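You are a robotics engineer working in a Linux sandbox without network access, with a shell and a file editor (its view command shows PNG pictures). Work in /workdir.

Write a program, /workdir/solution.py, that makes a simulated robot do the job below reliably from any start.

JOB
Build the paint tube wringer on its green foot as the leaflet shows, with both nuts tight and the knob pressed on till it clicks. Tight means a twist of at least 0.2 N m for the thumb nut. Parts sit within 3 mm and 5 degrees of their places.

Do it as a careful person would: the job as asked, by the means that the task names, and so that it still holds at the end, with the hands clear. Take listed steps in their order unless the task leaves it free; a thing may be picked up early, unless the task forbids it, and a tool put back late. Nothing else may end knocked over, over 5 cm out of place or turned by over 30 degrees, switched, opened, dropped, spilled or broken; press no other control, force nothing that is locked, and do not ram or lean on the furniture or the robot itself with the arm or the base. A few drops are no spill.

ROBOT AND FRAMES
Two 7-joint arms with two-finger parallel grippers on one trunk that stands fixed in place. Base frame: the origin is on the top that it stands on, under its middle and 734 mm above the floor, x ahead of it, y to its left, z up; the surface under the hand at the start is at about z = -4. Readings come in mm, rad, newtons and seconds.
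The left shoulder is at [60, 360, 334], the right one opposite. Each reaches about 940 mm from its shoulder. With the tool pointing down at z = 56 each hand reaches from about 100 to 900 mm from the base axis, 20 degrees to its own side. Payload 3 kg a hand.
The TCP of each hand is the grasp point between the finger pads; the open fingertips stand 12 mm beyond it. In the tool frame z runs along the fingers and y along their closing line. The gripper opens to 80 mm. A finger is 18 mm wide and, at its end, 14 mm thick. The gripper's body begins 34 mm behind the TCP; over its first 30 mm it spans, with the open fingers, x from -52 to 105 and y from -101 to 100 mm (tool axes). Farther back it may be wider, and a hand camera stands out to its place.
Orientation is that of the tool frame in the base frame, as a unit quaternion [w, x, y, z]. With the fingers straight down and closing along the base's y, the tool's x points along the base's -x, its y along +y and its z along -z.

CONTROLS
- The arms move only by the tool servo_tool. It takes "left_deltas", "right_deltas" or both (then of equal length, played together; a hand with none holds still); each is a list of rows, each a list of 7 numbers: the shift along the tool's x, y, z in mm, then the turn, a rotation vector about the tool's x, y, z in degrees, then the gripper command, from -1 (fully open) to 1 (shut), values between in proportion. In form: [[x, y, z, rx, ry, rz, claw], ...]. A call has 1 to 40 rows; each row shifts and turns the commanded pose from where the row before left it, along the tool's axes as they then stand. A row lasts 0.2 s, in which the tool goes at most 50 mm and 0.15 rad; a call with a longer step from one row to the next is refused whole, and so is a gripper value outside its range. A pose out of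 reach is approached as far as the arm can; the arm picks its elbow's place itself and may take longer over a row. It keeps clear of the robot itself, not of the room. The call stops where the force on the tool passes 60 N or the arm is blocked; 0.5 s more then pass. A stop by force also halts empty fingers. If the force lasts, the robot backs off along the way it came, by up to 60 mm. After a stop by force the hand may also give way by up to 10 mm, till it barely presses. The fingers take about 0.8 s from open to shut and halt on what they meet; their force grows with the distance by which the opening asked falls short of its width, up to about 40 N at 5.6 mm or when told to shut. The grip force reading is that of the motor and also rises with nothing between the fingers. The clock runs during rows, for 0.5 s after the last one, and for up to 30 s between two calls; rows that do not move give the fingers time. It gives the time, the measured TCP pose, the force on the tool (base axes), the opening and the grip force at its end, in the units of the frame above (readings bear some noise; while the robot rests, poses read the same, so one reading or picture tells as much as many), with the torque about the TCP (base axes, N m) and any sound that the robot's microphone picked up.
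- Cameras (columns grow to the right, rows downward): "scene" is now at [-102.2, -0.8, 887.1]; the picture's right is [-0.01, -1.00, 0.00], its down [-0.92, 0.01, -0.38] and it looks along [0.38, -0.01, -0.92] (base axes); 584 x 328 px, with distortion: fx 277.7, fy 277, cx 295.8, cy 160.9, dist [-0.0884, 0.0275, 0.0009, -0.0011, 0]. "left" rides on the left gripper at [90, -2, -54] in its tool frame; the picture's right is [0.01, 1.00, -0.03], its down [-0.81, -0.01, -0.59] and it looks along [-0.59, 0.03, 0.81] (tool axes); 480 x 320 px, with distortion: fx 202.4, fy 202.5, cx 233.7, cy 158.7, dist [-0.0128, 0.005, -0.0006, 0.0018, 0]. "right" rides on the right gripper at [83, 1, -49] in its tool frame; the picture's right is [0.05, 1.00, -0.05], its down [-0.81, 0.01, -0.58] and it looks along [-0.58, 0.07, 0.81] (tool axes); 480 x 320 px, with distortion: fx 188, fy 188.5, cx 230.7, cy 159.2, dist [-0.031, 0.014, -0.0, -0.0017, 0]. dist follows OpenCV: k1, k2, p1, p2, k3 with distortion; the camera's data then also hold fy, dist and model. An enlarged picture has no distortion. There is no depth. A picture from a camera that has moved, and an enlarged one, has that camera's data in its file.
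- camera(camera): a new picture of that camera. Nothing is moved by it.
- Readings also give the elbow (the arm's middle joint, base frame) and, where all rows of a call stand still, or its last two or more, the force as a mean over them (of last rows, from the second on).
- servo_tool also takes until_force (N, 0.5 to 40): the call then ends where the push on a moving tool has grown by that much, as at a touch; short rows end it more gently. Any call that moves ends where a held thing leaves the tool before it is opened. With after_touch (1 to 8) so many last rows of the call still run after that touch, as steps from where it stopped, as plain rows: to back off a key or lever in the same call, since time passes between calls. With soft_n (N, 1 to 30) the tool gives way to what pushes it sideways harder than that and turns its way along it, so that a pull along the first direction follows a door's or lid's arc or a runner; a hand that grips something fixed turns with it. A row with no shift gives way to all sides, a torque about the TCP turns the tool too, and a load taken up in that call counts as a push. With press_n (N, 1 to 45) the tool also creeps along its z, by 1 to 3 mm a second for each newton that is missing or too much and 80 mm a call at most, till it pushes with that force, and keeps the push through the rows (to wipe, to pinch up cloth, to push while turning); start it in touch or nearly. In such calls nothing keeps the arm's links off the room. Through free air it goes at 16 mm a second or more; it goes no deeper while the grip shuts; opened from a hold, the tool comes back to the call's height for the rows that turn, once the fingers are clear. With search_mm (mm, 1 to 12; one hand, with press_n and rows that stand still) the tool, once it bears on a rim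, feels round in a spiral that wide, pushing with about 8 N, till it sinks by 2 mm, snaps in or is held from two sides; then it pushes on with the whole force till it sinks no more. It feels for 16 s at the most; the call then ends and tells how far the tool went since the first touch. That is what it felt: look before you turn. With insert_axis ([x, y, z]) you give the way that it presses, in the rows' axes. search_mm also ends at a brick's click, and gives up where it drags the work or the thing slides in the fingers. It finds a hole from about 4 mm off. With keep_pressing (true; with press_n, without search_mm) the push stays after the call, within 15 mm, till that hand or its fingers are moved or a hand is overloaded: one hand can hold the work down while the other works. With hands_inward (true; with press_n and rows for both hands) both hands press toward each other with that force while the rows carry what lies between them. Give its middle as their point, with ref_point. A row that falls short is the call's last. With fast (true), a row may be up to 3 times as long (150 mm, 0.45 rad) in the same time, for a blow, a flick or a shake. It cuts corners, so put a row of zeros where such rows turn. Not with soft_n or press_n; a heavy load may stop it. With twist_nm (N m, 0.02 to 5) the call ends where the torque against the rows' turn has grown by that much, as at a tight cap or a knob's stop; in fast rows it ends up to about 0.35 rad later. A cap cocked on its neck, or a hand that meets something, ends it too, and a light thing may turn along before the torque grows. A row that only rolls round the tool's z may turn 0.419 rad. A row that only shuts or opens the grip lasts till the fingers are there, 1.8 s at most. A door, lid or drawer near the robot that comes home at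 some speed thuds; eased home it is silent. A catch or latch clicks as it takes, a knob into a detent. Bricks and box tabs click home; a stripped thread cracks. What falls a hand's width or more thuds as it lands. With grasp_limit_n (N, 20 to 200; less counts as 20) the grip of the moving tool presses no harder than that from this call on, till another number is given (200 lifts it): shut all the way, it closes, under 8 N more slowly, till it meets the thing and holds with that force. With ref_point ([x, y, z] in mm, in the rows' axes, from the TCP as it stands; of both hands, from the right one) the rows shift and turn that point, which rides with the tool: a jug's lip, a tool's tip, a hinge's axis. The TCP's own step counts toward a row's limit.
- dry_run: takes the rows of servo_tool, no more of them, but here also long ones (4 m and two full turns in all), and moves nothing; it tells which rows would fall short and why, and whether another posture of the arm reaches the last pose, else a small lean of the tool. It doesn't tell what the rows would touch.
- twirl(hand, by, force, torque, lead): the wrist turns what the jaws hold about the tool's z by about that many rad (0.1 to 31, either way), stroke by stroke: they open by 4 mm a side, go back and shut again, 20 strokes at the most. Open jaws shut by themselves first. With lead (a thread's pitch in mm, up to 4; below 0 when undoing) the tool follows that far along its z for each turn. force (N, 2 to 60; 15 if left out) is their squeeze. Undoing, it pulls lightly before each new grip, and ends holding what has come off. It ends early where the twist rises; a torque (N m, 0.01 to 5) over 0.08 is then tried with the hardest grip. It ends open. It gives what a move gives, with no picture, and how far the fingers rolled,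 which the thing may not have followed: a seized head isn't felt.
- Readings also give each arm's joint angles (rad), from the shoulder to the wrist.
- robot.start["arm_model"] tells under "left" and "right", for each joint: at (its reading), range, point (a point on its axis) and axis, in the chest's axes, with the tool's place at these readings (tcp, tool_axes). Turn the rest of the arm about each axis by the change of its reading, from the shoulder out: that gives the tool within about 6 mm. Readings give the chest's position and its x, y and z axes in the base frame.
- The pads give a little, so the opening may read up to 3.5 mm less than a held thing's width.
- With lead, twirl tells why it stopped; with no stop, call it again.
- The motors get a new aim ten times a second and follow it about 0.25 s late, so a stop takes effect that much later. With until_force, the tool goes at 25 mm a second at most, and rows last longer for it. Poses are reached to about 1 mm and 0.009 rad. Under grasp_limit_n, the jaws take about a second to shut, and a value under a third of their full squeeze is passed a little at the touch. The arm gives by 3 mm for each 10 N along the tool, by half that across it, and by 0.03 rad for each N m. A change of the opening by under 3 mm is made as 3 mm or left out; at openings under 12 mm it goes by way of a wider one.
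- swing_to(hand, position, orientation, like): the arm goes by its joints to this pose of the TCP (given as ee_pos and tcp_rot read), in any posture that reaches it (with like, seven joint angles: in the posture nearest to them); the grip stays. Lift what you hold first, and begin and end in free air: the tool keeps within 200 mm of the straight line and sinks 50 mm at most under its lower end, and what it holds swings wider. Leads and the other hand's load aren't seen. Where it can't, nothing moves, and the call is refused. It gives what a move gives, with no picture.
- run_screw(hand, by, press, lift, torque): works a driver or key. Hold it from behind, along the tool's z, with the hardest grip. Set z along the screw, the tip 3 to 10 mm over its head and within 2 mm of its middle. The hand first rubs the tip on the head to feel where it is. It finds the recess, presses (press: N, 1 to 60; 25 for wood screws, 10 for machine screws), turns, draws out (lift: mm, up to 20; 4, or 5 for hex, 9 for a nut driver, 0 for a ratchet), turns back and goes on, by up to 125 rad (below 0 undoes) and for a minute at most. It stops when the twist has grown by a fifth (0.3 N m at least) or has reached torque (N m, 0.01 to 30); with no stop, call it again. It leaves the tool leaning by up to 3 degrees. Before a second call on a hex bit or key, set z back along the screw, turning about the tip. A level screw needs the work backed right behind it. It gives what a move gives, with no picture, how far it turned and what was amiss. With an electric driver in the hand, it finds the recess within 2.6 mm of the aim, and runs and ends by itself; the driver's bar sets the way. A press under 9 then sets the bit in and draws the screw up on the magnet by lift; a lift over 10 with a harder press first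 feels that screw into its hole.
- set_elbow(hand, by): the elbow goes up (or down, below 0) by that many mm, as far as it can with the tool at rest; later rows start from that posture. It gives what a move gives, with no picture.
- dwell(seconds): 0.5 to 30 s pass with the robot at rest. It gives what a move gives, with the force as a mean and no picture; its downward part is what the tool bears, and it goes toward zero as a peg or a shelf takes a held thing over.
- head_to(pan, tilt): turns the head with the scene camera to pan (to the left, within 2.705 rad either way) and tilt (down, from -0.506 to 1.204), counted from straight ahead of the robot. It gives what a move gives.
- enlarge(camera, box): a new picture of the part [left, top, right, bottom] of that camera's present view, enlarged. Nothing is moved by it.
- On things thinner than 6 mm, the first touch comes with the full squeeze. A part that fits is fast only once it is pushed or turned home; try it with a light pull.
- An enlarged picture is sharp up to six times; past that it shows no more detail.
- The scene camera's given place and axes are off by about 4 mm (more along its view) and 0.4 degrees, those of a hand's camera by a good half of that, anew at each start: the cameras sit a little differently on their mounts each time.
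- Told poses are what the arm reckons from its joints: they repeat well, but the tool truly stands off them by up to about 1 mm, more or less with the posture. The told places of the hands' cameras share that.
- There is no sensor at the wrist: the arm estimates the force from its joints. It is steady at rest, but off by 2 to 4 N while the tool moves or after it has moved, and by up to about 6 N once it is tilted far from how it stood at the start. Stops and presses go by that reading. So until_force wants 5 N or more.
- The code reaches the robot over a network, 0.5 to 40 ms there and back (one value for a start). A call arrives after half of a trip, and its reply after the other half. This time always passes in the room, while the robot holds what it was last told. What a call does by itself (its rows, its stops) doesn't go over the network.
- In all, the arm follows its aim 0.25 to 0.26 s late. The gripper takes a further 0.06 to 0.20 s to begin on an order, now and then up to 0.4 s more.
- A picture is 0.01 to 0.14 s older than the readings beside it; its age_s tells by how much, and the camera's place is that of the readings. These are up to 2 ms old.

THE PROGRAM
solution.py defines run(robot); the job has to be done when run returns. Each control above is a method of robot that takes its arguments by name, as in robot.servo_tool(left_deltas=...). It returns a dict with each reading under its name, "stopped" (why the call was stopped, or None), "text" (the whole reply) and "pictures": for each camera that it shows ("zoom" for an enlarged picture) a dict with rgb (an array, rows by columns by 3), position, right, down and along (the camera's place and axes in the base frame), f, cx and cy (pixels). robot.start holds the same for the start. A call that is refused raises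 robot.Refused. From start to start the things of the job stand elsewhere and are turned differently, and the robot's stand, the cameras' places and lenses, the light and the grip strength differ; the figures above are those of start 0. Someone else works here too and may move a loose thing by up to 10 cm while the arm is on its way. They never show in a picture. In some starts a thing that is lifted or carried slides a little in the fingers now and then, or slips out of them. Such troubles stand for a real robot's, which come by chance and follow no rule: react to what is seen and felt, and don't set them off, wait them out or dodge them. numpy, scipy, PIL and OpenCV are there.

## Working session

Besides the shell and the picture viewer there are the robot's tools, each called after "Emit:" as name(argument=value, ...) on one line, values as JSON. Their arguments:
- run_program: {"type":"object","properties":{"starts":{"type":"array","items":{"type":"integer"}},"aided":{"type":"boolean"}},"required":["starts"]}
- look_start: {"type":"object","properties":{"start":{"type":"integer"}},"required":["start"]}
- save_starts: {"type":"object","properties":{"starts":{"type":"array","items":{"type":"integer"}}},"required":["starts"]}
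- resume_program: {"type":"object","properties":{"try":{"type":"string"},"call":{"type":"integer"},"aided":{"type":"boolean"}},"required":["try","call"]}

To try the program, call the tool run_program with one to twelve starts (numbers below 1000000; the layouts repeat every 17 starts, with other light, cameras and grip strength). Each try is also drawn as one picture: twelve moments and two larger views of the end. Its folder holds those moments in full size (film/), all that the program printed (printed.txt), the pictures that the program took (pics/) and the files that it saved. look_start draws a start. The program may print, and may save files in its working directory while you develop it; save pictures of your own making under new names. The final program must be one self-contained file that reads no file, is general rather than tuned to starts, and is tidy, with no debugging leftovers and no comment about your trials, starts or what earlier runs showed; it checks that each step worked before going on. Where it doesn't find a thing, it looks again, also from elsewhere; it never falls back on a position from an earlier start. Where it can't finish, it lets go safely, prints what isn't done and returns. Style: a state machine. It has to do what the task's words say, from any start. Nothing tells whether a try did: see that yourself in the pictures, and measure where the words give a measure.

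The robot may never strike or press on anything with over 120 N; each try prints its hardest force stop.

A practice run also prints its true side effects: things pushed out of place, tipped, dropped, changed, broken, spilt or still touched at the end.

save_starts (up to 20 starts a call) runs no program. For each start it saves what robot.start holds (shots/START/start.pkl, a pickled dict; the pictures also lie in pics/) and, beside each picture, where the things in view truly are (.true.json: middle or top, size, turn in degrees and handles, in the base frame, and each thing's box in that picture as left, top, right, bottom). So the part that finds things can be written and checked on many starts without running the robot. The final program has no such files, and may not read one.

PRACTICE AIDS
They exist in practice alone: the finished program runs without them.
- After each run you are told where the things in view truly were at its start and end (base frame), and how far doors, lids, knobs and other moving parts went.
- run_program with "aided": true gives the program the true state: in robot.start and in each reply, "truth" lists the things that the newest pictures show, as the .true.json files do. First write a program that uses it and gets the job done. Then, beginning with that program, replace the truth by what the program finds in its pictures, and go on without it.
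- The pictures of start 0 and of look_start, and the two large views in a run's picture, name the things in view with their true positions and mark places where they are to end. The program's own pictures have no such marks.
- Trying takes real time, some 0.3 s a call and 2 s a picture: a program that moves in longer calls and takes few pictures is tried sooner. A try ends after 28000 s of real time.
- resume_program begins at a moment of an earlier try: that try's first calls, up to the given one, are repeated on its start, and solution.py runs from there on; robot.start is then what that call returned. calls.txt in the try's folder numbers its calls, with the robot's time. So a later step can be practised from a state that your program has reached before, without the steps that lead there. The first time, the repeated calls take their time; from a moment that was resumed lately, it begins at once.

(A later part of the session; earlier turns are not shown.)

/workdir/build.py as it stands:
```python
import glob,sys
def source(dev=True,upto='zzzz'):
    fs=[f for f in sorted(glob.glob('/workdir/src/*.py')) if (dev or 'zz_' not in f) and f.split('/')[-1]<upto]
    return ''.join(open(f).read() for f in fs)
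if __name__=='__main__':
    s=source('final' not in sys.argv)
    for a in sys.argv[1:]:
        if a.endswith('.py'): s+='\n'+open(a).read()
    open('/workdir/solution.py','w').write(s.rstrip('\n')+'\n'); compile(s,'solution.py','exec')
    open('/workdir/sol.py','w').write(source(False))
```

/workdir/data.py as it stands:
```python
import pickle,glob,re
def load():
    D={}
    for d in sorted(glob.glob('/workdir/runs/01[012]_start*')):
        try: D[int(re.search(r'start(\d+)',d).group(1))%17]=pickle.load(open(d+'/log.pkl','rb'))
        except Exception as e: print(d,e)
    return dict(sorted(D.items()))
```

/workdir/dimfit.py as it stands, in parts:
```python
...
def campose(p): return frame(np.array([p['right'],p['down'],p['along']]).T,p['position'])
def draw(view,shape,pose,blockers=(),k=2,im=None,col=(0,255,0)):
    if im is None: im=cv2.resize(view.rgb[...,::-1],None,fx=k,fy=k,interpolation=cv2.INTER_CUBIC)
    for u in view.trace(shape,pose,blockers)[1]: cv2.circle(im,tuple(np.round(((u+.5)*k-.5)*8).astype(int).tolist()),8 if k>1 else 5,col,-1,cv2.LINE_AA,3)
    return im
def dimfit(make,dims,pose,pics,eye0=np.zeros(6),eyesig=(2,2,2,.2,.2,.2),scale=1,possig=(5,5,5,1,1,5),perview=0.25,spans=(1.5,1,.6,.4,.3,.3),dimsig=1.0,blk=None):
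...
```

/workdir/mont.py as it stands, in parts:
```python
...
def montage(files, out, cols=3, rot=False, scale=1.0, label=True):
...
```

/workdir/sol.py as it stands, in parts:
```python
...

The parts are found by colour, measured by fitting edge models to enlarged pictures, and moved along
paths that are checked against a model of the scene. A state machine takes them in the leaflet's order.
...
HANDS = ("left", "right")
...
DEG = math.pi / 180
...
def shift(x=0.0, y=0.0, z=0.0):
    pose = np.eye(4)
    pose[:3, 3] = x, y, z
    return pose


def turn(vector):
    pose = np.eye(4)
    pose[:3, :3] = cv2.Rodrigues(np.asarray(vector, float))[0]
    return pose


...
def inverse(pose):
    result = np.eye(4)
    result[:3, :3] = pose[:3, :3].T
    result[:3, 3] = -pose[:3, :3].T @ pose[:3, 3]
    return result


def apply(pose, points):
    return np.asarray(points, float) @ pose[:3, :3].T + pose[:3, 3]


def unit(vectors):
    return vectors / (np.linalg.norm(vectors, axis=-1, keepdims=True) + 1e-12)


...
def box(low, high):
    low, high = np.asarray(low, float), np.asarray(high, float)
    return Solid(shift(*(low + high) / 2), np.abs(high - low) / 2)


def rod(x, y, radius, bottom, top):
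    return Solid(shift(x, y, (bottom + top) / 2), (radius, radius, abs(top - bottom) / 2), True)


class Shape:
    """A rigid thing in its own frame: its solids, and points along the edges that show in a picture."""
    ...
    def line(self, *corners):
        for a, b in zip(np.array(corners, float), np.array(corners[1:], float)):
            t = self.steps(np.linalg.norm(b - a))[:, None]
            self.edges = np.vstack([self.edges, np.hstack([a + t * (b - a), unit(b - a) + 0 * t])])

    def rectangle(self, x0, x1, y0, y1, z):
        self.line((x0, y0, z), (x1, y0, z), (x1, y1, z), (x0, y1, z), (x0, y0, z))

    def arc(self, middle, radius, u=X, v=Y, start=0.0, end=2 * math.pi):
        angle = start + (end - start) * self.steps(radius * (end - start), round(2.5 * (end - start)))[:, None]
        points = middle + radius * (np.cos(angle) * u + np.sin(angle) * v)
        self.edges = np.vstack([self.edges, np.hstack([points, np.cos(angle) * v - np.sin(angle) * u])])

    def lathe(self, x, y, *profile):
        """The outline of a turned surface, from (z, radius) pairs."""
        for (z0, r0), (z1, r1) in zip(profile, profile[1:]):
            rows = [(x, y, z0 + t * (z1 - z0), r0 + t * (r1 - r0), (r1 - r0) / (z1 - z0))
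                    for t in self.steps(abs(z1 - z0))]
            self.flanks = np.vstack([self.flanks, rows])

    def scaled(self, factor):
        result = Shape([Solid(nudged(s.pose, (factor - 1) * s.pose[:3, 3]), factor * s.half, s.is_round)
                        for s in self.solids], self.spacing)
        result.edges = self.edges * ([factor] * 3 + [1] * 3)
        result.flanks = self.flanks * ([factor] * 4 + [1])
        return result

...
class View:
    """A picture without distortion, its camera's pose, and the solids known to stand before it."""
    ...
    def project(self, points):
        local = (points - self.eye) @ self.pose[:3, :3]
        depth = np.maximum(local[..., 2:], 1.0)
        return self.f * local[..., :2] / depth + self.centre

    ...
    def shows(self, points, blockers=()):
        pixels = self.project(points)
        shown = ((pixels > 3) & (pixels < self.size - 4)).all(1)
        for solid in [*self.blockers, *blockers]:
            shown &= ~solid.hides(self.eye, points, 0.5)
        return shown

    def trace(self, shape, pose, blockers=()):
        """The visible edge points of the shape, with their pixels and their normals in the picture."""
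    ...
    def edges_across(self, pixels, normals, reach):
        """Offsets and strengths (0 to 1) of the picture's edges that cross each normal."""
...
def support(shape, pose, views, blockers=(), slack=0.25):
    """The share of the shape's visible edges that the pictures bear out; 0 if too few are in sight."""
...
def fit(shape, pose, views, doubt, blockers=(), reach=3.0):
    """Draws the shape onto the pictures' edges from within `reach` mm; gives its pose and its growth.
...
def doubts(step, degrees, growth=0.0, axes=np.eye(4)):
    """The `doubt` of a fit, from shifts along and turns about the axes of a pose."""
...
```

View /tmp/a.png

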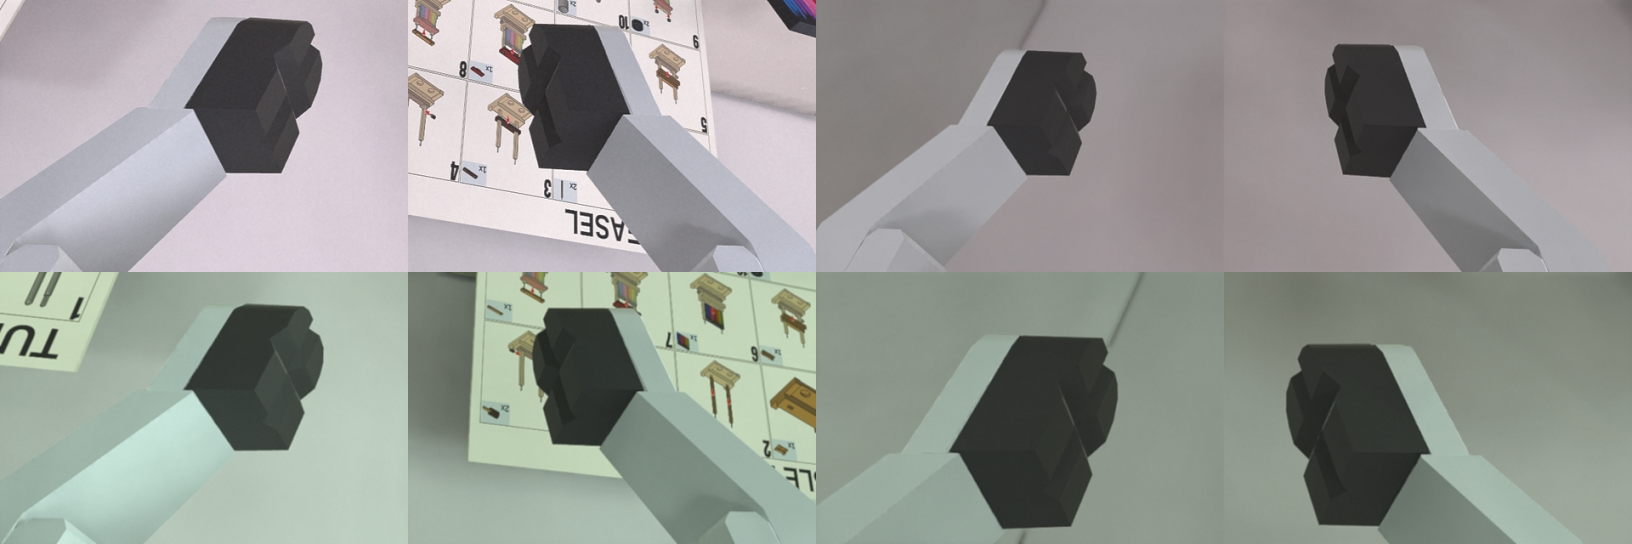

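View /tmp/b.png

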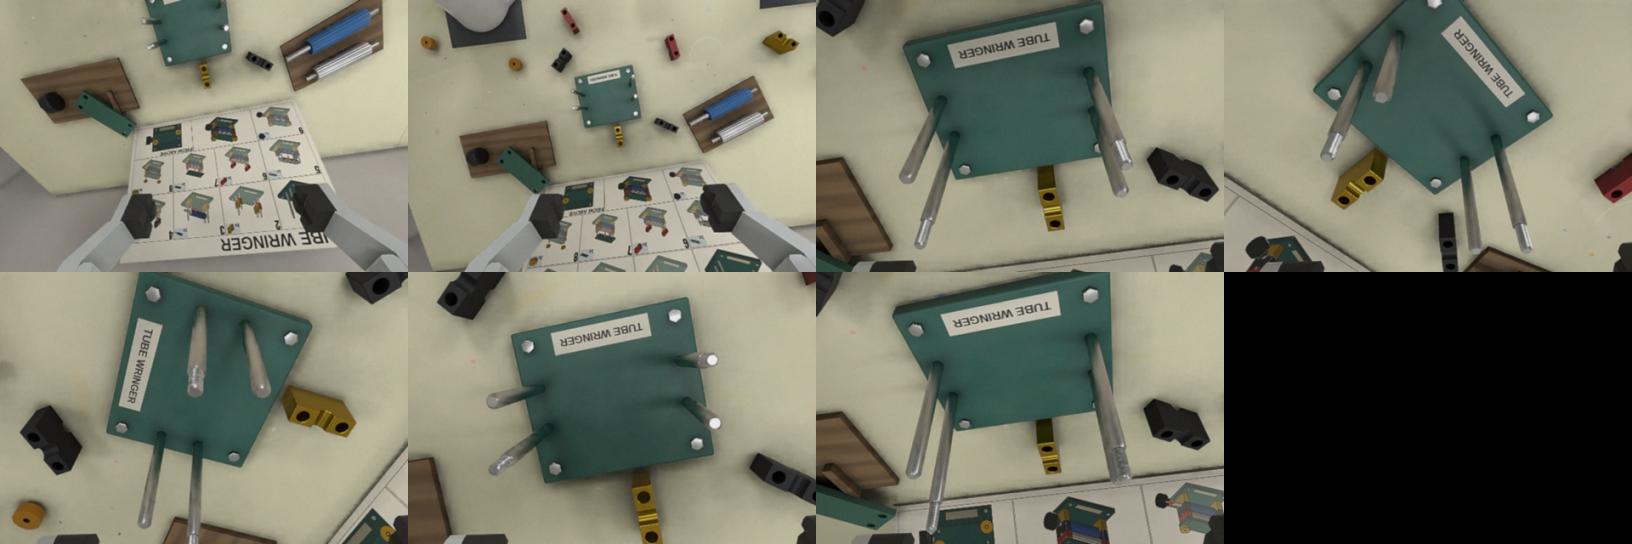

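```bash
cd /workdir; cat > src/b_parts.py <<'E'

# ---------------------------------------------------------------------------------------- the kit
# Sizes are those of a kit of scale 1; the scale of the kit at hand is measured.
# The foot's frame lies on its top face, with x away from the label.

POST_X, POST_Y, POST_RADIUS, POST_TOP, STUD_TOP = 15.0, 51.5, 4.0, 88.0, 104.0
FOOT_HALF = (57.0, 64.5, 6.0)
HOLE_RADIUS, GROOVE_RADIUS, SHAFT_RADIUS = 4.6, 5.3, 4.5
SHORT_SHAFT, LONG_SHAFT = 60.5, 84.5


def foot_shape():
    x, y, z = FOOT_HALF
    shape = Shape([box((-x, -y, -2 * z), (x, y, 0))], 3.0)
    shape.rectangle(-x, x, -y, y, -0.3)
    shape.rectangle(-52, -36, -35, 35, 1.0)
    for ahead, left in itertools.product((-1, 1), repeat=2):
        x, y = ahead * POST_X, left * POST_Y
        shape.solids.append(rod(x, y, POST_RADIUS, 0, POST_TOP - 2))
        shape.lathe(x, y, (8, POST_RADIUS), (POST_TOP - 2, POST_RADIUS))
        if ahead == left:
            shape.lathe(x, y, (POST_TOP - 2, POST_RADIUS), (POST_TOP, 2.5))
            shape.arc((x, y, POST_TOP), 2.5)
        else:
            shape.solids.append(rod(x, y, 3, POST_TOP - 3, STUD_TOP - 1.5))
            shape.lathe(x, y, (POST_TOP, 3), (STUD_TOP - 1.5, 3), (STUD_TOP, 2))
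            shape.arc((x, y, STUD_TOP), 2)
    return shape


def block_shape(z, groove_above, groove_below):
    x, y, r = 22.85, 6.85, GROOVE_RADIUS
    shape = Shape([box((-x, -y, -z), (-r, y, z)), box((r, -y, -z), (x, y, z)),
                   box((-x, -y, r * groove_below - z), (x, y, z - r * groove_above))], 2.0)
    for side, grooved in ((1, groove_above), (-1, groove_below)):
        for start, end in ((-x, -r), (r, x)) if grooved else ((-x, x),):
            shape.rectangle(start, end, -y, y, side * z)
        for face in (-1, 1):
            shape.arc((face * POST_X, 0, side * z), HOLE_RADIUS)
            shape.line((side * x, face * y, -z), (side * x, face * y, z))
            if grooved:
                shape.arc((0, face * y, side * z), r, X, -side * Z, 0, math.pi)
    return shape


def plate_shape():
    shape = Shape([box((-23.85, -61.85, -3.85), (23.85, 61.85, 3.85))], 3.0)
    for z in (-3.85, 3.85):
        shape.rectangle(-23.85, 23.85, -61.85, 61.85, z)
        for x, y in itertools.product((-POST_X, POST_X), (-POST_Y, POST_Y)):
            shape.arc((x, y, z), HOLE_RADIUS)
    return shape


def roller_shape(end):
    shape = Shape([rod(0, 0, 14.3, -43.5, 43.5), rod(0, 0, SHAFT_RADIUS, -SHORT_SHAFT, end)], 2.5)
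    shape.lathe(0, 0, (-43.5, 14.3), (43.5, 14.3))
    for shoulder, tip in ((-43.5, -SHORT_SHAFT), (43.5, end)):
        shape.lathe(0, 0, (shoulder, SHAFT_RADIUS), (tip, SHAFT_RADIUS))
        shape.arc((0, 0, shoulder), 13.8)
        shape.arc((0, 0, tip), SHAFT_RADIUS)
    return shape


def nut_shape():
    shape = Shape([rod(0, 0, 13.2, -3.5, 7)], 2.0)
    shape.lathe(0, 0, (-3.5, 13.2), (7, 13.2))
    for z, radius in ((-3.5, 13.2), (7, 13.2), (7, 3.3)):
        shape.arc((0, 0, z), radius)
    return shape


def knob_shape():
    shape = Shape([rod(0, 0, 19.7, -15, 5), rod(0, 0, 12, 0, 15)], 2.0)
    shape.lathe(0, 0, (-13.5, 20.5), (5, 20.5), (9, 12), (15, 12))
    for z, radius in ((15, 12), (15, 5.1), (9, 12), (5, 20.2), (-15, 19.8)):
        shape.arc((0, 0, z), radius)
    return shape

E
python3 build.py; cat > /tmp/g.py <<'E'
from data import *; from dimfit import *
import time
D=load(); out={}
for k,d in D.items():
    es=[e for e in d['log'] if e['tag']=='foot']
    if len(es)<3: print(k,'few'); continue
    sc=[max(t['size'])/145.5 for t in d['truth'] if 'drive' in t['name']]
    sc=sc[0] if sc else 1
    S=foot_shape().scaled(sc); V=[View(e['pic'],campose(e['pic'])) for e in es]
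    t=time.time(); best=[]
    for yaw in (-12,-6,0,6,12):
        P=shift(*d['F'][:2],7)@turn(Z*yaw*DEG)
        for reach in (10,4):
            P,g=fit(S,P,V[3:4] or V[:1],doubts(8,(.3,.3,6)),reach=reach)
        best.append((support(S,P,V[3:4] or V[:1]),yaw,P))
    s,yaw,P=max(best,key=lambda a:a[0])
    r=dimfit(lambda s:foot_shape().scaled(s/100),dict(s=sc*100),P,[e['pic'] for e in es],spans=(3,2,1.5,1,.6,.4,.3,.3),possig=(5,5,5,.1,.1,5))
    print(k,es[0]['cam'],np.round([b[0] for b in best],2),'sc %.3f'%sc,r['dims'],'eye',r['eye'],'p',r['pose'][:3,3],Rotation.from_matrix(r['pose'][:3,:3]).as_euler('xyz',degrees=True),r['sup'],'per %.2f'%r['per'].std())
    out[k]=dict(eye=r['eye'],pose=r['pose'],s=r['dims']['s']/100,cam=es[0]['cam'])
pickle.dump(out,open('footba.pkl','wb'))
print(D[0]['truth'][:3])
E
time python3 - < /tmp/g.py
```

```text
0 left [0.83 0.83 0.83 0.34 0.34] sc 0.935 {'s': 94.19} eye [ 0.36  0.5   1.29  0.   -0.01 -0.06] p [343.42  11.16   7.77] [ 0.    0.06 -5.14] [0.87, 0.85, 0.7, 0.83, 0.83] per 0.08
1 right [0.13 0.31 0.87 0.87 0.87] sc 1.052 {'s': 105.59} eye [-1.49 -0.36  0.82 -0.1  -0.33  0.02] p [312.91 -79.79  10.7 ] [0.22 0.01 5.99] [0.87, 0.76, 0.86, 0.87, 0.85] per 0.12
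2 few
3 right [0.18 0.29 0.69 0.69 0.69] sc 1.052 {'s': 104.74} eye [ 2.18  2.53 -0.66 -0.06 -0.1   0.34] p [ 345.89 -320.13   13.6 ] [-0.09 -0.02  3.74] [0.69, 0.71, 0.3] per 0.22
4 left [0.89 0.89 0.36 0.37 0.17] sc 1.024 {'s': 103.46} eye [-0.45 -0.15  2.13  0.1  -0.03  0.17] p [347.19  93.38   4.81] [ 0.05 -0.14 -6.82] [0.86, 0.84, 0.75, 0.89, 0.89] per 0.16
5 left [0.2  0.76 0.75 0.75 0.32] sc 0.962 {'s': 96.75} eye [-1.64  0.25  1.   -0.02  0.1   0.08] p [324.61  50.93  10.83] [ 0.02  0.04 -0.08] [0.74, 0.75, 0.75, 0.75, 0.77] per 0.15
6 right [0.2  0.3  0.82 0.82 0.82] sc 0.976 {'s': 98.38} eye [-0.18  2.12  1.43 -0.11 -0.04 -0.18] p [330.72 -63.86   2.83] [0.08 0.13 4.67] [0.86, 0.78, 0.82, 0.82, 0.84] per 0.12
7 right [0.18 0.2  0.76 0.76 0.76] sc 1.065 {'s': 107.24} eye [-0.43 -1.4   1.41 -0.02 -0.14 -0.02] p [ 337.7  -198.21    6.44] [ 0.09 -0.11  6.21] [0.79, 0.77, 0.8, 0.77, 0.82] per 0.10
8 right [0.75 0.74 0.74 0.74 0.21] sc 0.928 {'s': 94.39} eye [-0.81 -2.53  2.88  0.03  0.07 -0.13] p [329.11   1.03   8.89] [-0.06  0.08 -3.84] [0.85, 0.79, 0.87, 0.76, 0.78] per 0.10
9 left [0.32 0.85 0.85 0.35 0.18] sc 1.017 {'s': 103.18} eye [ 0.63 -2.43  2.87  0.08  0.02 -0.09] p [354.58  80.17   3.77] [ 0.09  0.04 -5.28] [0.85, 0.83, 0.8, 0.84, 0.82] per 0.13
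10 right [0.15 0.27 0.29 0.6  0.6 ] sc 0.969 {'s': 97.89} eye [ 0.3  -1.09  1.81 -0.19 -0.04 -0.03] p [322.75 -45.5    6.47] [0.14 0.19 1.5 ] [0.71, 0.72, 0.73, 0.59, 0.72] per 0.15
11 right [0.19 0.29 0.81 0.81 0.36] sc 1.065 {'s': 107.28} eye [-1.15 -1.71  1.55 -0.09  0.12 -0.05] p [349.42 -21.95   5.83] [0.   0.03 4.41] [0.8, 0.77, 0.81, 0.81, 0.8] per 0.09
12 right [0.25 0.24 0.31 0.82 0.82] sc 0.948 {'s': 95.64} eye [ 0.47 -2.08  1.43 -0.15 -0.06  0.1 ] p [346.66 -42.98   7.01] [ 0.02 -0.1   5.86] [0.84, 0.74, 0.85, 0.82, 0.84] per 0.12
13 left [0.2  0.3  0.8  0.8  0.79] sc 1.065 {'s': 105.78} eye [-1.18  0.29 -1.36  0.15  0.03  0.15] p [317.6  128.84   4.46] [ 0.03 -0.16  2.28] [0.85, 0.82, 0.84, 0.79] per 0.10
14 left [0.24 0.37 0.75 0.36 0.35] sc 1.052 {'s': 105.55} eye [-0.08 -0.25  0.81  0.04  0.06  0.15] p [268.8  166.84   5.67] [-0.09 -0.07  0.87] [0.77, 0.8, 0.79] per 0.13
15 left [0.22 0.18 0.79 0.79 0.79] sc 1.031 {'s': 103.12} eye [-2.26  1.74  0.27  0.09  0.04  0.04] p [337.55  87.77   9.76] [-0.03  0.13  5.86] [0.85, 0.77, 0.83, 0.79, 0.8] per 0.21
16 right [0.79 0.79 0.79 0.29 0.27] sc 1.058 {'s': 106.82} eye [-1.03 -3.36  2.24 -0.07 -0.15  0.05] p [337.33   6.56  12.32] [-0.01 -0.04 -6.51] [0.82, 0.22, 0.75, 0.79] per 0.34
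[{'name': 'brass saddle', 'centre': [399.0, -136.0, 11.0], 'size': [13.0, 44.0, 28.0], 'yaw': -42.0, 'tilt': 0, 'foot_top_z': [-4.0, 25.0]}, {'name': 'brass saddle', 'centre': [80.0, 152.0, 11.0], 'size': [13.0, 44.0, 28.0], 'yaw': 47.0, 'tilt': 0, 'foot_top_z': [-4.0, 25.0]}, {'name': 'spacer block', 'centre': [303.0, 283.0, 11.0], 'size': [13.0, 44.0, 28.0], 'yaw': 25.0, 'tilt': 0, 'foot_top_z': [-4.0, 25.0]}]
real	0m12.152s
user	0m12.108s
sys	0m0.225s
```

```bash
cd /workdir; cat >> data.py <<'E'
import numpy as np
from scipy.spatial.transform import Rotation
def toolpose(st,h):
    q=st[h+'_tcp_rot']; T=np.eye(4); T[:3,:3]=Rotation.from_quat([*q[1:],q[0]]).as_matrix(); T[:3,3]=st[h+'_ee_pos']; return T
E
cat > /tmp/g.py <<'E'
from data import *; from dimfit import *
D=load(); ba=pickle.load(open('footba.pkl','rb'))
def pads(w,xa=9,ya=8.5,zb=-7.5,yb=7.5,xd=7.5,zd=11.5):
    S=Shape([],1.0)
    for s in (-1,1):
        y=lambda t:s*(w/2+t)
        S.line((xa,y(ya),zb),(xa,y(ya),9)); S.line((xa,y(yb),zb),(-xa,y(yb),zb),(-xa,y(0),zb),(xa,y(0),zb),(xa,y(ya),zb)); S.line((xd,y(0),zd),(xd,y(ya),zd)); S.line((-xa,y(0),zb),(-xa,y(0),9))
    return S
ims=[]
for k in (6,11):
    h=ba[k]['cam']; x=ba[k]['eye']-[0,0,1.2,0,0,0]
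    for e in D[k]['log']:
        if e['tag']=='finger' and e['cam']==h:
            v=View(e['pic'],campose(e['pic'])@shift(*x[:3])@turn(x[3:]*DEG)); v.rgb=(255*(v.rgb/255)**.6).astype(np.uint8)
            ims.append(draw(v,pads(e['st'][h+'_width']),toolpose(e['st'],h),k=3)[60:780,330:1130])
montage(ims,'/tmp/a.png',2)
E
time python3 - < /tmp/g.py
```

```text
real	0m0.548s
user	0m0.603s
sys	0m0.151s
```

View /tmp/a.png

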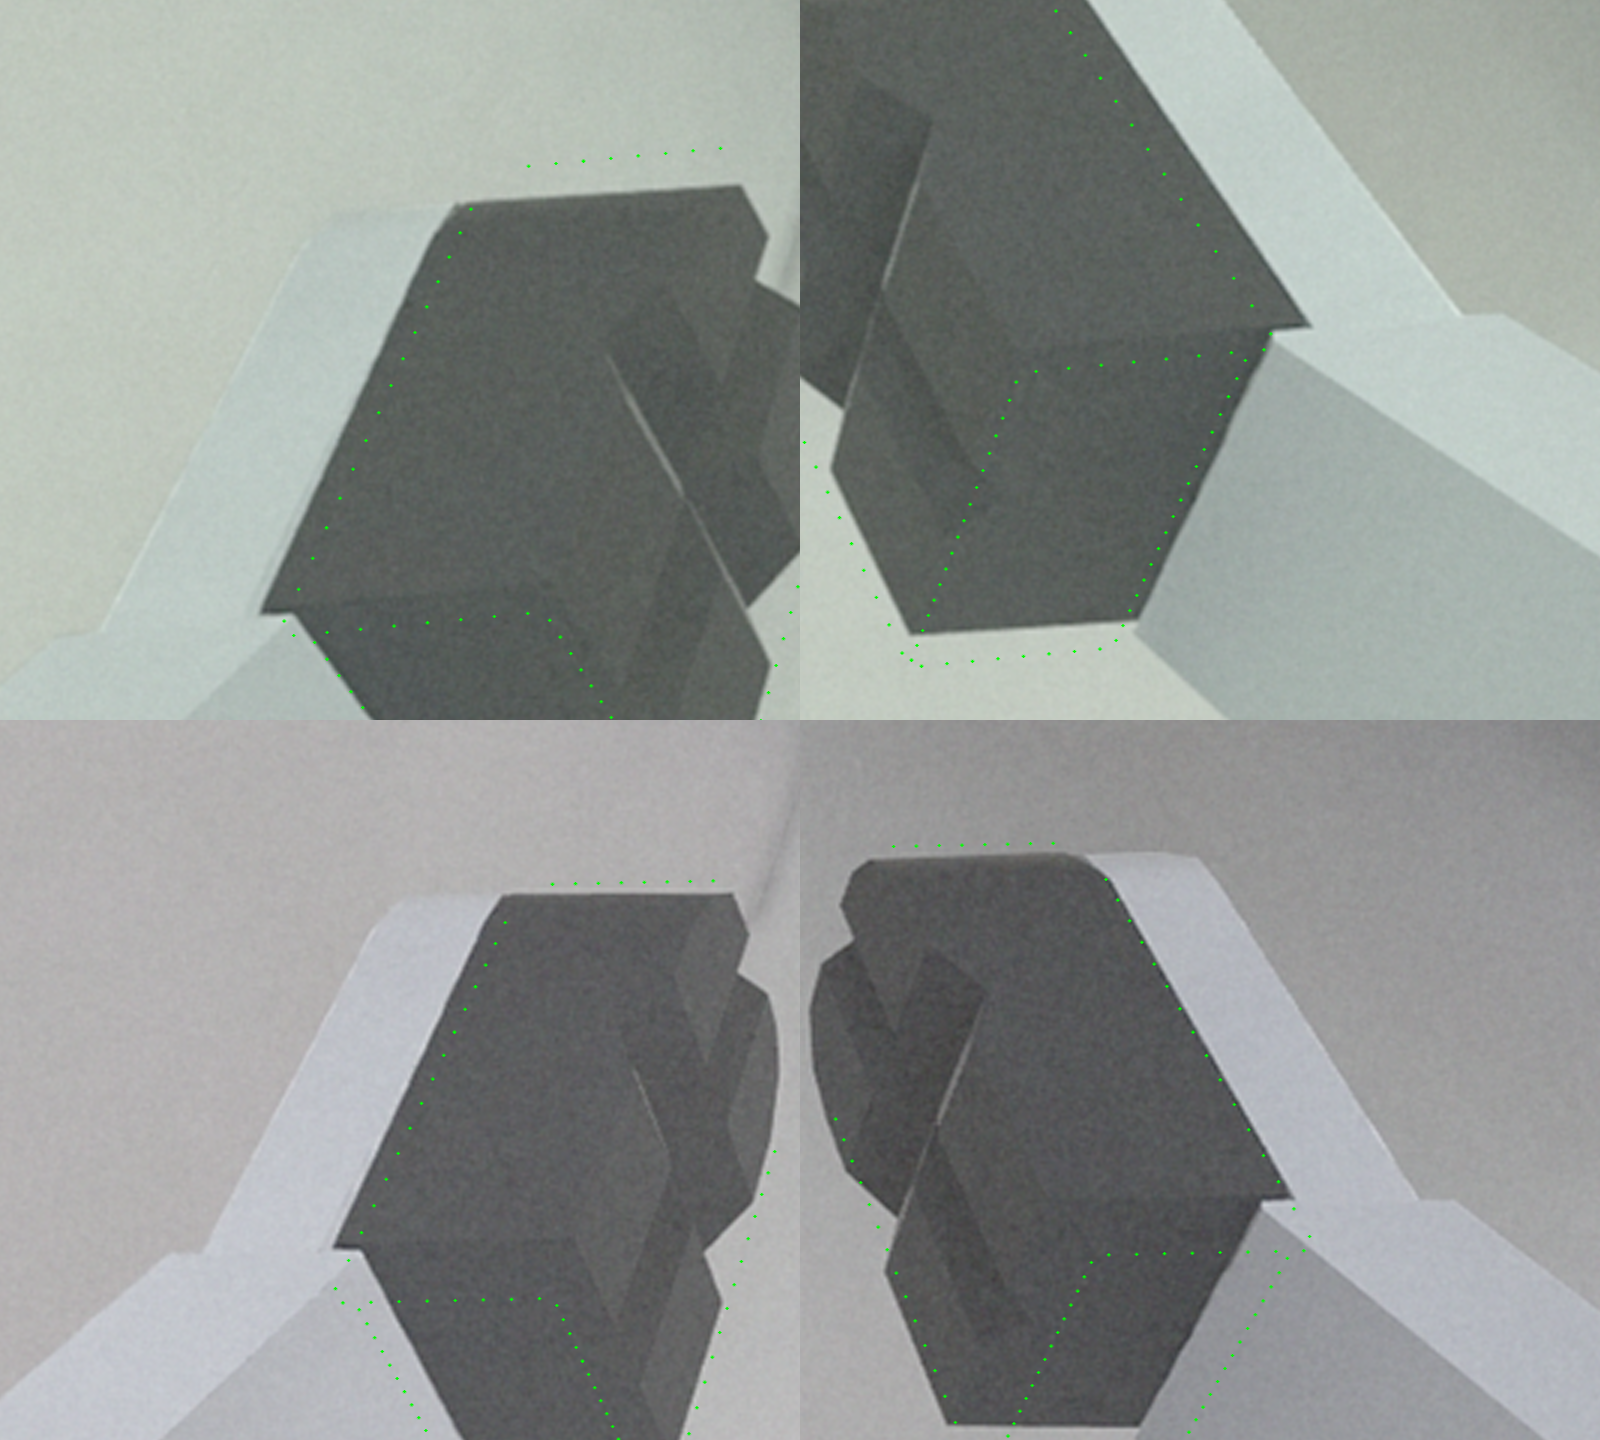

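```bash
cd /workdir; cat > /tmp/g.py <<'E'
from data import *; from dimfit import *
from scipy.optimize import least_squares
D=load(); ba=pickle.load(open('footba.pkl','rb'))
def lines(w,p):
    xa,ya,ya2,zb,yb,zd,xf,y0=p; L=[]
    for s in (-1,1):
        y=lambda t:s*(w/2+t)
        L+=[((xa,y(ya),zb+.7),(xa,y(ya2),7)),((xa-1,y(yb),zb),(-xa+1,y(yb),zb)),((-xa,y(yb-.5),zb),(-xa,y(.5),zb)),((-xa+.5,y(y0),zb),(-3,y(y0),zb)),((xa,y(1),zb),(xa,y(ya-.3),zb)),((7,y(.5),zd),(7,y(7),zd)),((-xf,y(y0),5.5),(-xf,y(y0),8))]
    return np.array(L)
def shape(w,p):
    S=Shape([],.6); ids=[]
    for i,(a,b) in enumerate(lines(w,p)): n=len(S.edges); S.line(a,b); ids+=[i]*(len(S.edges)-n)
    return S,np.array(ids)
C=[]
for k,d in D.items():
    for h in HANDS:
        es=[e for e in d['log'] if e['tag']=='finger' and e['cam']==h]
        Ti=inverse(toolpose(es[0]['st'],h))
        C.append(dict(k=k,h=h,w=es[0]['st'][h+'_width'],V=[View(e['pic'],Ti@campose(e['pic'])) for e in es],P=np.eye(4),cam=inverse(toolpose(d['start'],h))@campose(d['start']['pictures'][h])))
print([c['w'] for c in C])
p=np.array([8.75,9,8.5,-6,7.5,11,8.75,0]); 
for it in range(4):
    for c in C:
        S,ids=shape(80,p)
        if it<2:
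            tries=[fit(S,shift(*o),c['V'],doubts(2,.2),reach=2)[0] for o in itertools.product((-2.5,0,2.5),(-2,0,2),(-2.5,0,2.5))] 
            c['P']=max(tries,key=lambda P:support(S,P,c['V'],slack=.4))
        c['obs']=[]
        for v in c['V']:
            pts=apply(c['P'],S.edges[:,:3]); m=v.shows(pts); _,px,n=v.trace(S,c['P']); o,s=v.edges_across(px,n,(5,3,2,2)[it]); j=(s*np.exp(-o**2/50)).argmax(1); i=np.arange(len(j)); ok=s[i,j]>.3
            c['obs'].append((ids[m][ok],(px+n*o[i,j][:,None])[ok]))
    def res(x):
        L=lines(80,np.r_[x[:6],x[0],0]); r=[]
        for i,c in enumerate(C):
            e=x[8+6*i:14+6*i]; c['P']=c['cam']@inverse(shift(*e[:3])@turn(e[3:]*DEG))@inverse(c['cam'])
            for v,(ids,u) in zip(c['V'],c['obs']):
                q=v.project(apply(c['P'],L)); n=unit(q[:,1]-q[:,0])[:,::-1]*(1,-1); r.append(((u-q[ids,0])*n[ids]).sum(1)/.7)
            r.append(e/[2,2,2,.17,.17,.17])
        return np.concatenate(r)
    x0=np.r_[p,np.zeros(6*len(C))] if it==0 else x
    x=least_squares(res,x0,max_nfev=6).x; x=least_squares(res,x,loss='soft_l1',max_nfev=10).x; r=res(x); p=np.r_[x[:6],x[0],0]; E=x[8:].reshape(-1,6)
    print(p,'rms',np.sqrt(np.mean(r**2))*.7,np.median(abs(r))*.7,'mean',E.mean(0),'sd',E.std(0))
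df=[]
for c,e in zip(C,E):
    b=ba.get(c['k']); m=b and b['cam']==c['h']
    print(c['k'],c['h'],e,'%.2f'%support(shape(80,p)[0],c['P'],c['V']),(e-b['eye']) if m else '')
    if m: df.append(e-b['eye'])
print(np.median(df,0))
E
time python3 - < /tmp/g.py
```

```text
[80.0, 80.0, 80.0, 80.0, 79.9, 79.9, 80.1, 80.1, 80.1, 80.1, 80.1, 80.1, 80.1, 80.1, 80.0, 80.0, 80.1, 80.1, 80.0, 80.0, 80.1, 80.1, 80.1, 80.1, 80.0, 80.0, 80.1, 80.1, 80.0, 80.0, 80.0, 80.0, 80.2, 80.2]
[ 8.75  9.47  9.45 -5.97  8.45 10.62  8.75  0.  ] rms 0.5316965897262279 0.1862108271614388 mean [-0.21  0.08  0.01  0.02 -0.01 -0.05] sd [1.5  1.48 2.79 0.18 0.14 0.14]
[ 8.76  9.48  9.48 -5.91  8.51 10.64  8.76  0.  ] rms 0.41618390325950716 0.1862241665986737 mean [-0.25  0.08  0.02  0.02 -0.   -0.06] sd [1.44 1.47 2.87 0.17 0.14 0.13]
[ 8.76  9.48  9.48 -5.91  8.51 10.64  8.76  0.  ] rms 0.41125778102021465 0.18183135807240447 mean [-0.24  0.08  0.03  0.02 -0.   -0.06] sd [1.45 1.47 2.88 0.18 0.14 0.13]
[ 8.76  9.48  9.48 -5.91  8.51 10.64  8.76  0.  ] rms 0.4103685282692703 0.18225507236522098 mean [-0.24  0.08  0.03  0.02 -0.   -0.06] sd [1.45 1.47 2.87 0.17 0.14 0.13]
0 left [ 0.18  0.35 -0.68 -0.04 -0.01 -0.11] 0.84 [-0.17 -0.15 -1.97 -0.04 -0.   -0.05]
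0 right [ 2.69 -1.46 -1.99 -0.14 -0.06 -0.1 ] 0.92 
1 left [ 1.19  0.49 -4.17  0.26  0.02 -0.38] 0.87 
1 right [-1.62 -0.08 -1.89 -0.09 -0.39 -0.11] 0.91 [-0.13  0.28 -2.71  0.01 -0.06 -0.13]
2 left [-1.87  0.71 -0.69 -0.12  0.06  0.02] 0.94 
2 right [0.08 2.13 4.05 0.02 0.13 0.18] 0.90 
3 left [-0.32 -0.8  -5.05 -0.08  0.09 -0.11] 0.94 
3 right [-0.9   0.55  3.21 -0.11  0.01 -0.13] 0.81 [-3.08 -1.98  3.87 -0.05  0.11 -0.47]
4 left [-0.42  0.23  2.06  0.1  -0.16  0.02] 0.88 [ 0.03  0.37 -0.07 -0.01 -0.13 -0.15]
4 right [ 0.11  0.71 -3.12  0.07  0.05 -0.07] 0.92 
5 left [-1.83  0.59 -0.59 -0.01  0.08  0.02] 0.94 [-0.19  0.34 -1.6   0.01 -0.02 -0.05]
5 right [ 3.99 -2.42  2.79 -0.02  0.29  0.05] 0.94 
6 left [-3.1   0.66 -0.01 -0.17 -0.14 -0.11] 0.86 
6 right [-0.32  2.21  1.37 -0.08 -0.1  -0.23] 0.86 [-0.14  0.09 -0.06  0.03 -0.06 -0.05]
7 left [-1.81  1.09  2.03  0.35 -0.12 -0.23] 0.90 
7 right [-0.21 -0.94  0.23  0.06 -0.13 -0.07] 0.92 [ 0.22  0.46 -1.19  0.08  0.   -0.05]
8 left [-1.42 -1.02  3.28 -0.03  0.15 -0.29] 0.83 
8 right [-0.72 -2.67  5.06  0.03 -0.01 -0.11] 0.88 [ 0.09 -0.14  2.18 -0.   -0.08  0.02]
9 left [ 0.71 -2.1   4.13  0.2  -0.03 -0.19] 0.86 [ 0.09  0.33  1.27  0.12 -0.05 -0.1 ]
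9 right [-0.83 -1.91  0.9  -0.05  0.04  0.  ] 0.89 
10 left [-0.82  1.01  0.26 -0.18  0.03 -0.16] 0.90 
10 right [ 0.16 -1.26  1.43 -0.45 -0.07 -0.15] 0.82 [-0.13 -0.18 -0.38 -0.27 -0.02 -0.12]
11 left [-1.56  1.41 -2.17  0.27 -0.05 -0.12] 0.92 
11 right [-0.8  -1.61 -0.55 -0.1   0.09 -0.08] 0.85 [ 0.35  0.1  -2.1  -0.01 -0.03 -0.03]
12 left [-1.4   1.9  -4.67  0.2  -0.14 -0.11] 0.84 
12 right [ 0.33 -2.12  0.83  0.08 -0.06  0.01] 0.92 [-0.15 -0.04 -0.6   0.22  0.   -0.09]
13 left [-0.97  1.24 -6.36  0.49 -0.06  0.09] 0.89 [ 0.2   0.95 -5.    0.34 -0.09 -0.06]
13 right [ 1.74 -1.07  3.32  0.08 -0.13  0.01] 0.89 
14 left [-0.25  0.63 -1.35  0.13  0.06  0.16] 0.87 [-0.16  0.88 -2.16  0.09  0.    0.01]
14 right [-0.32  0.7   2.68  0.06 -0.02  0.09] 0.94 
15 left [-2.23  1.83 -2.04  0.22  0.05 -0.1 ] 0.87 [ 0.03  0.09 -2.31  0.13  0.01 -0.14]
15 right [ 0.98  1.25 -2.2  -0.13  0.04  0.19] 0.94 
16 left [ 1.77  3.2  -2.82  0.    0.5   0.03] 0.88 
16 right [ 1.49 -0.77  3.66 -0.04 -0.04  0.15] 0.88 [2.52 2.58 1.41 0.03 0.11 0.1 ]
[-0.05  0.19 -0.89  0.02 -0.02 -0.06]
real	0m32.578s
user	0m39.015s
sys	0m0.725s
```

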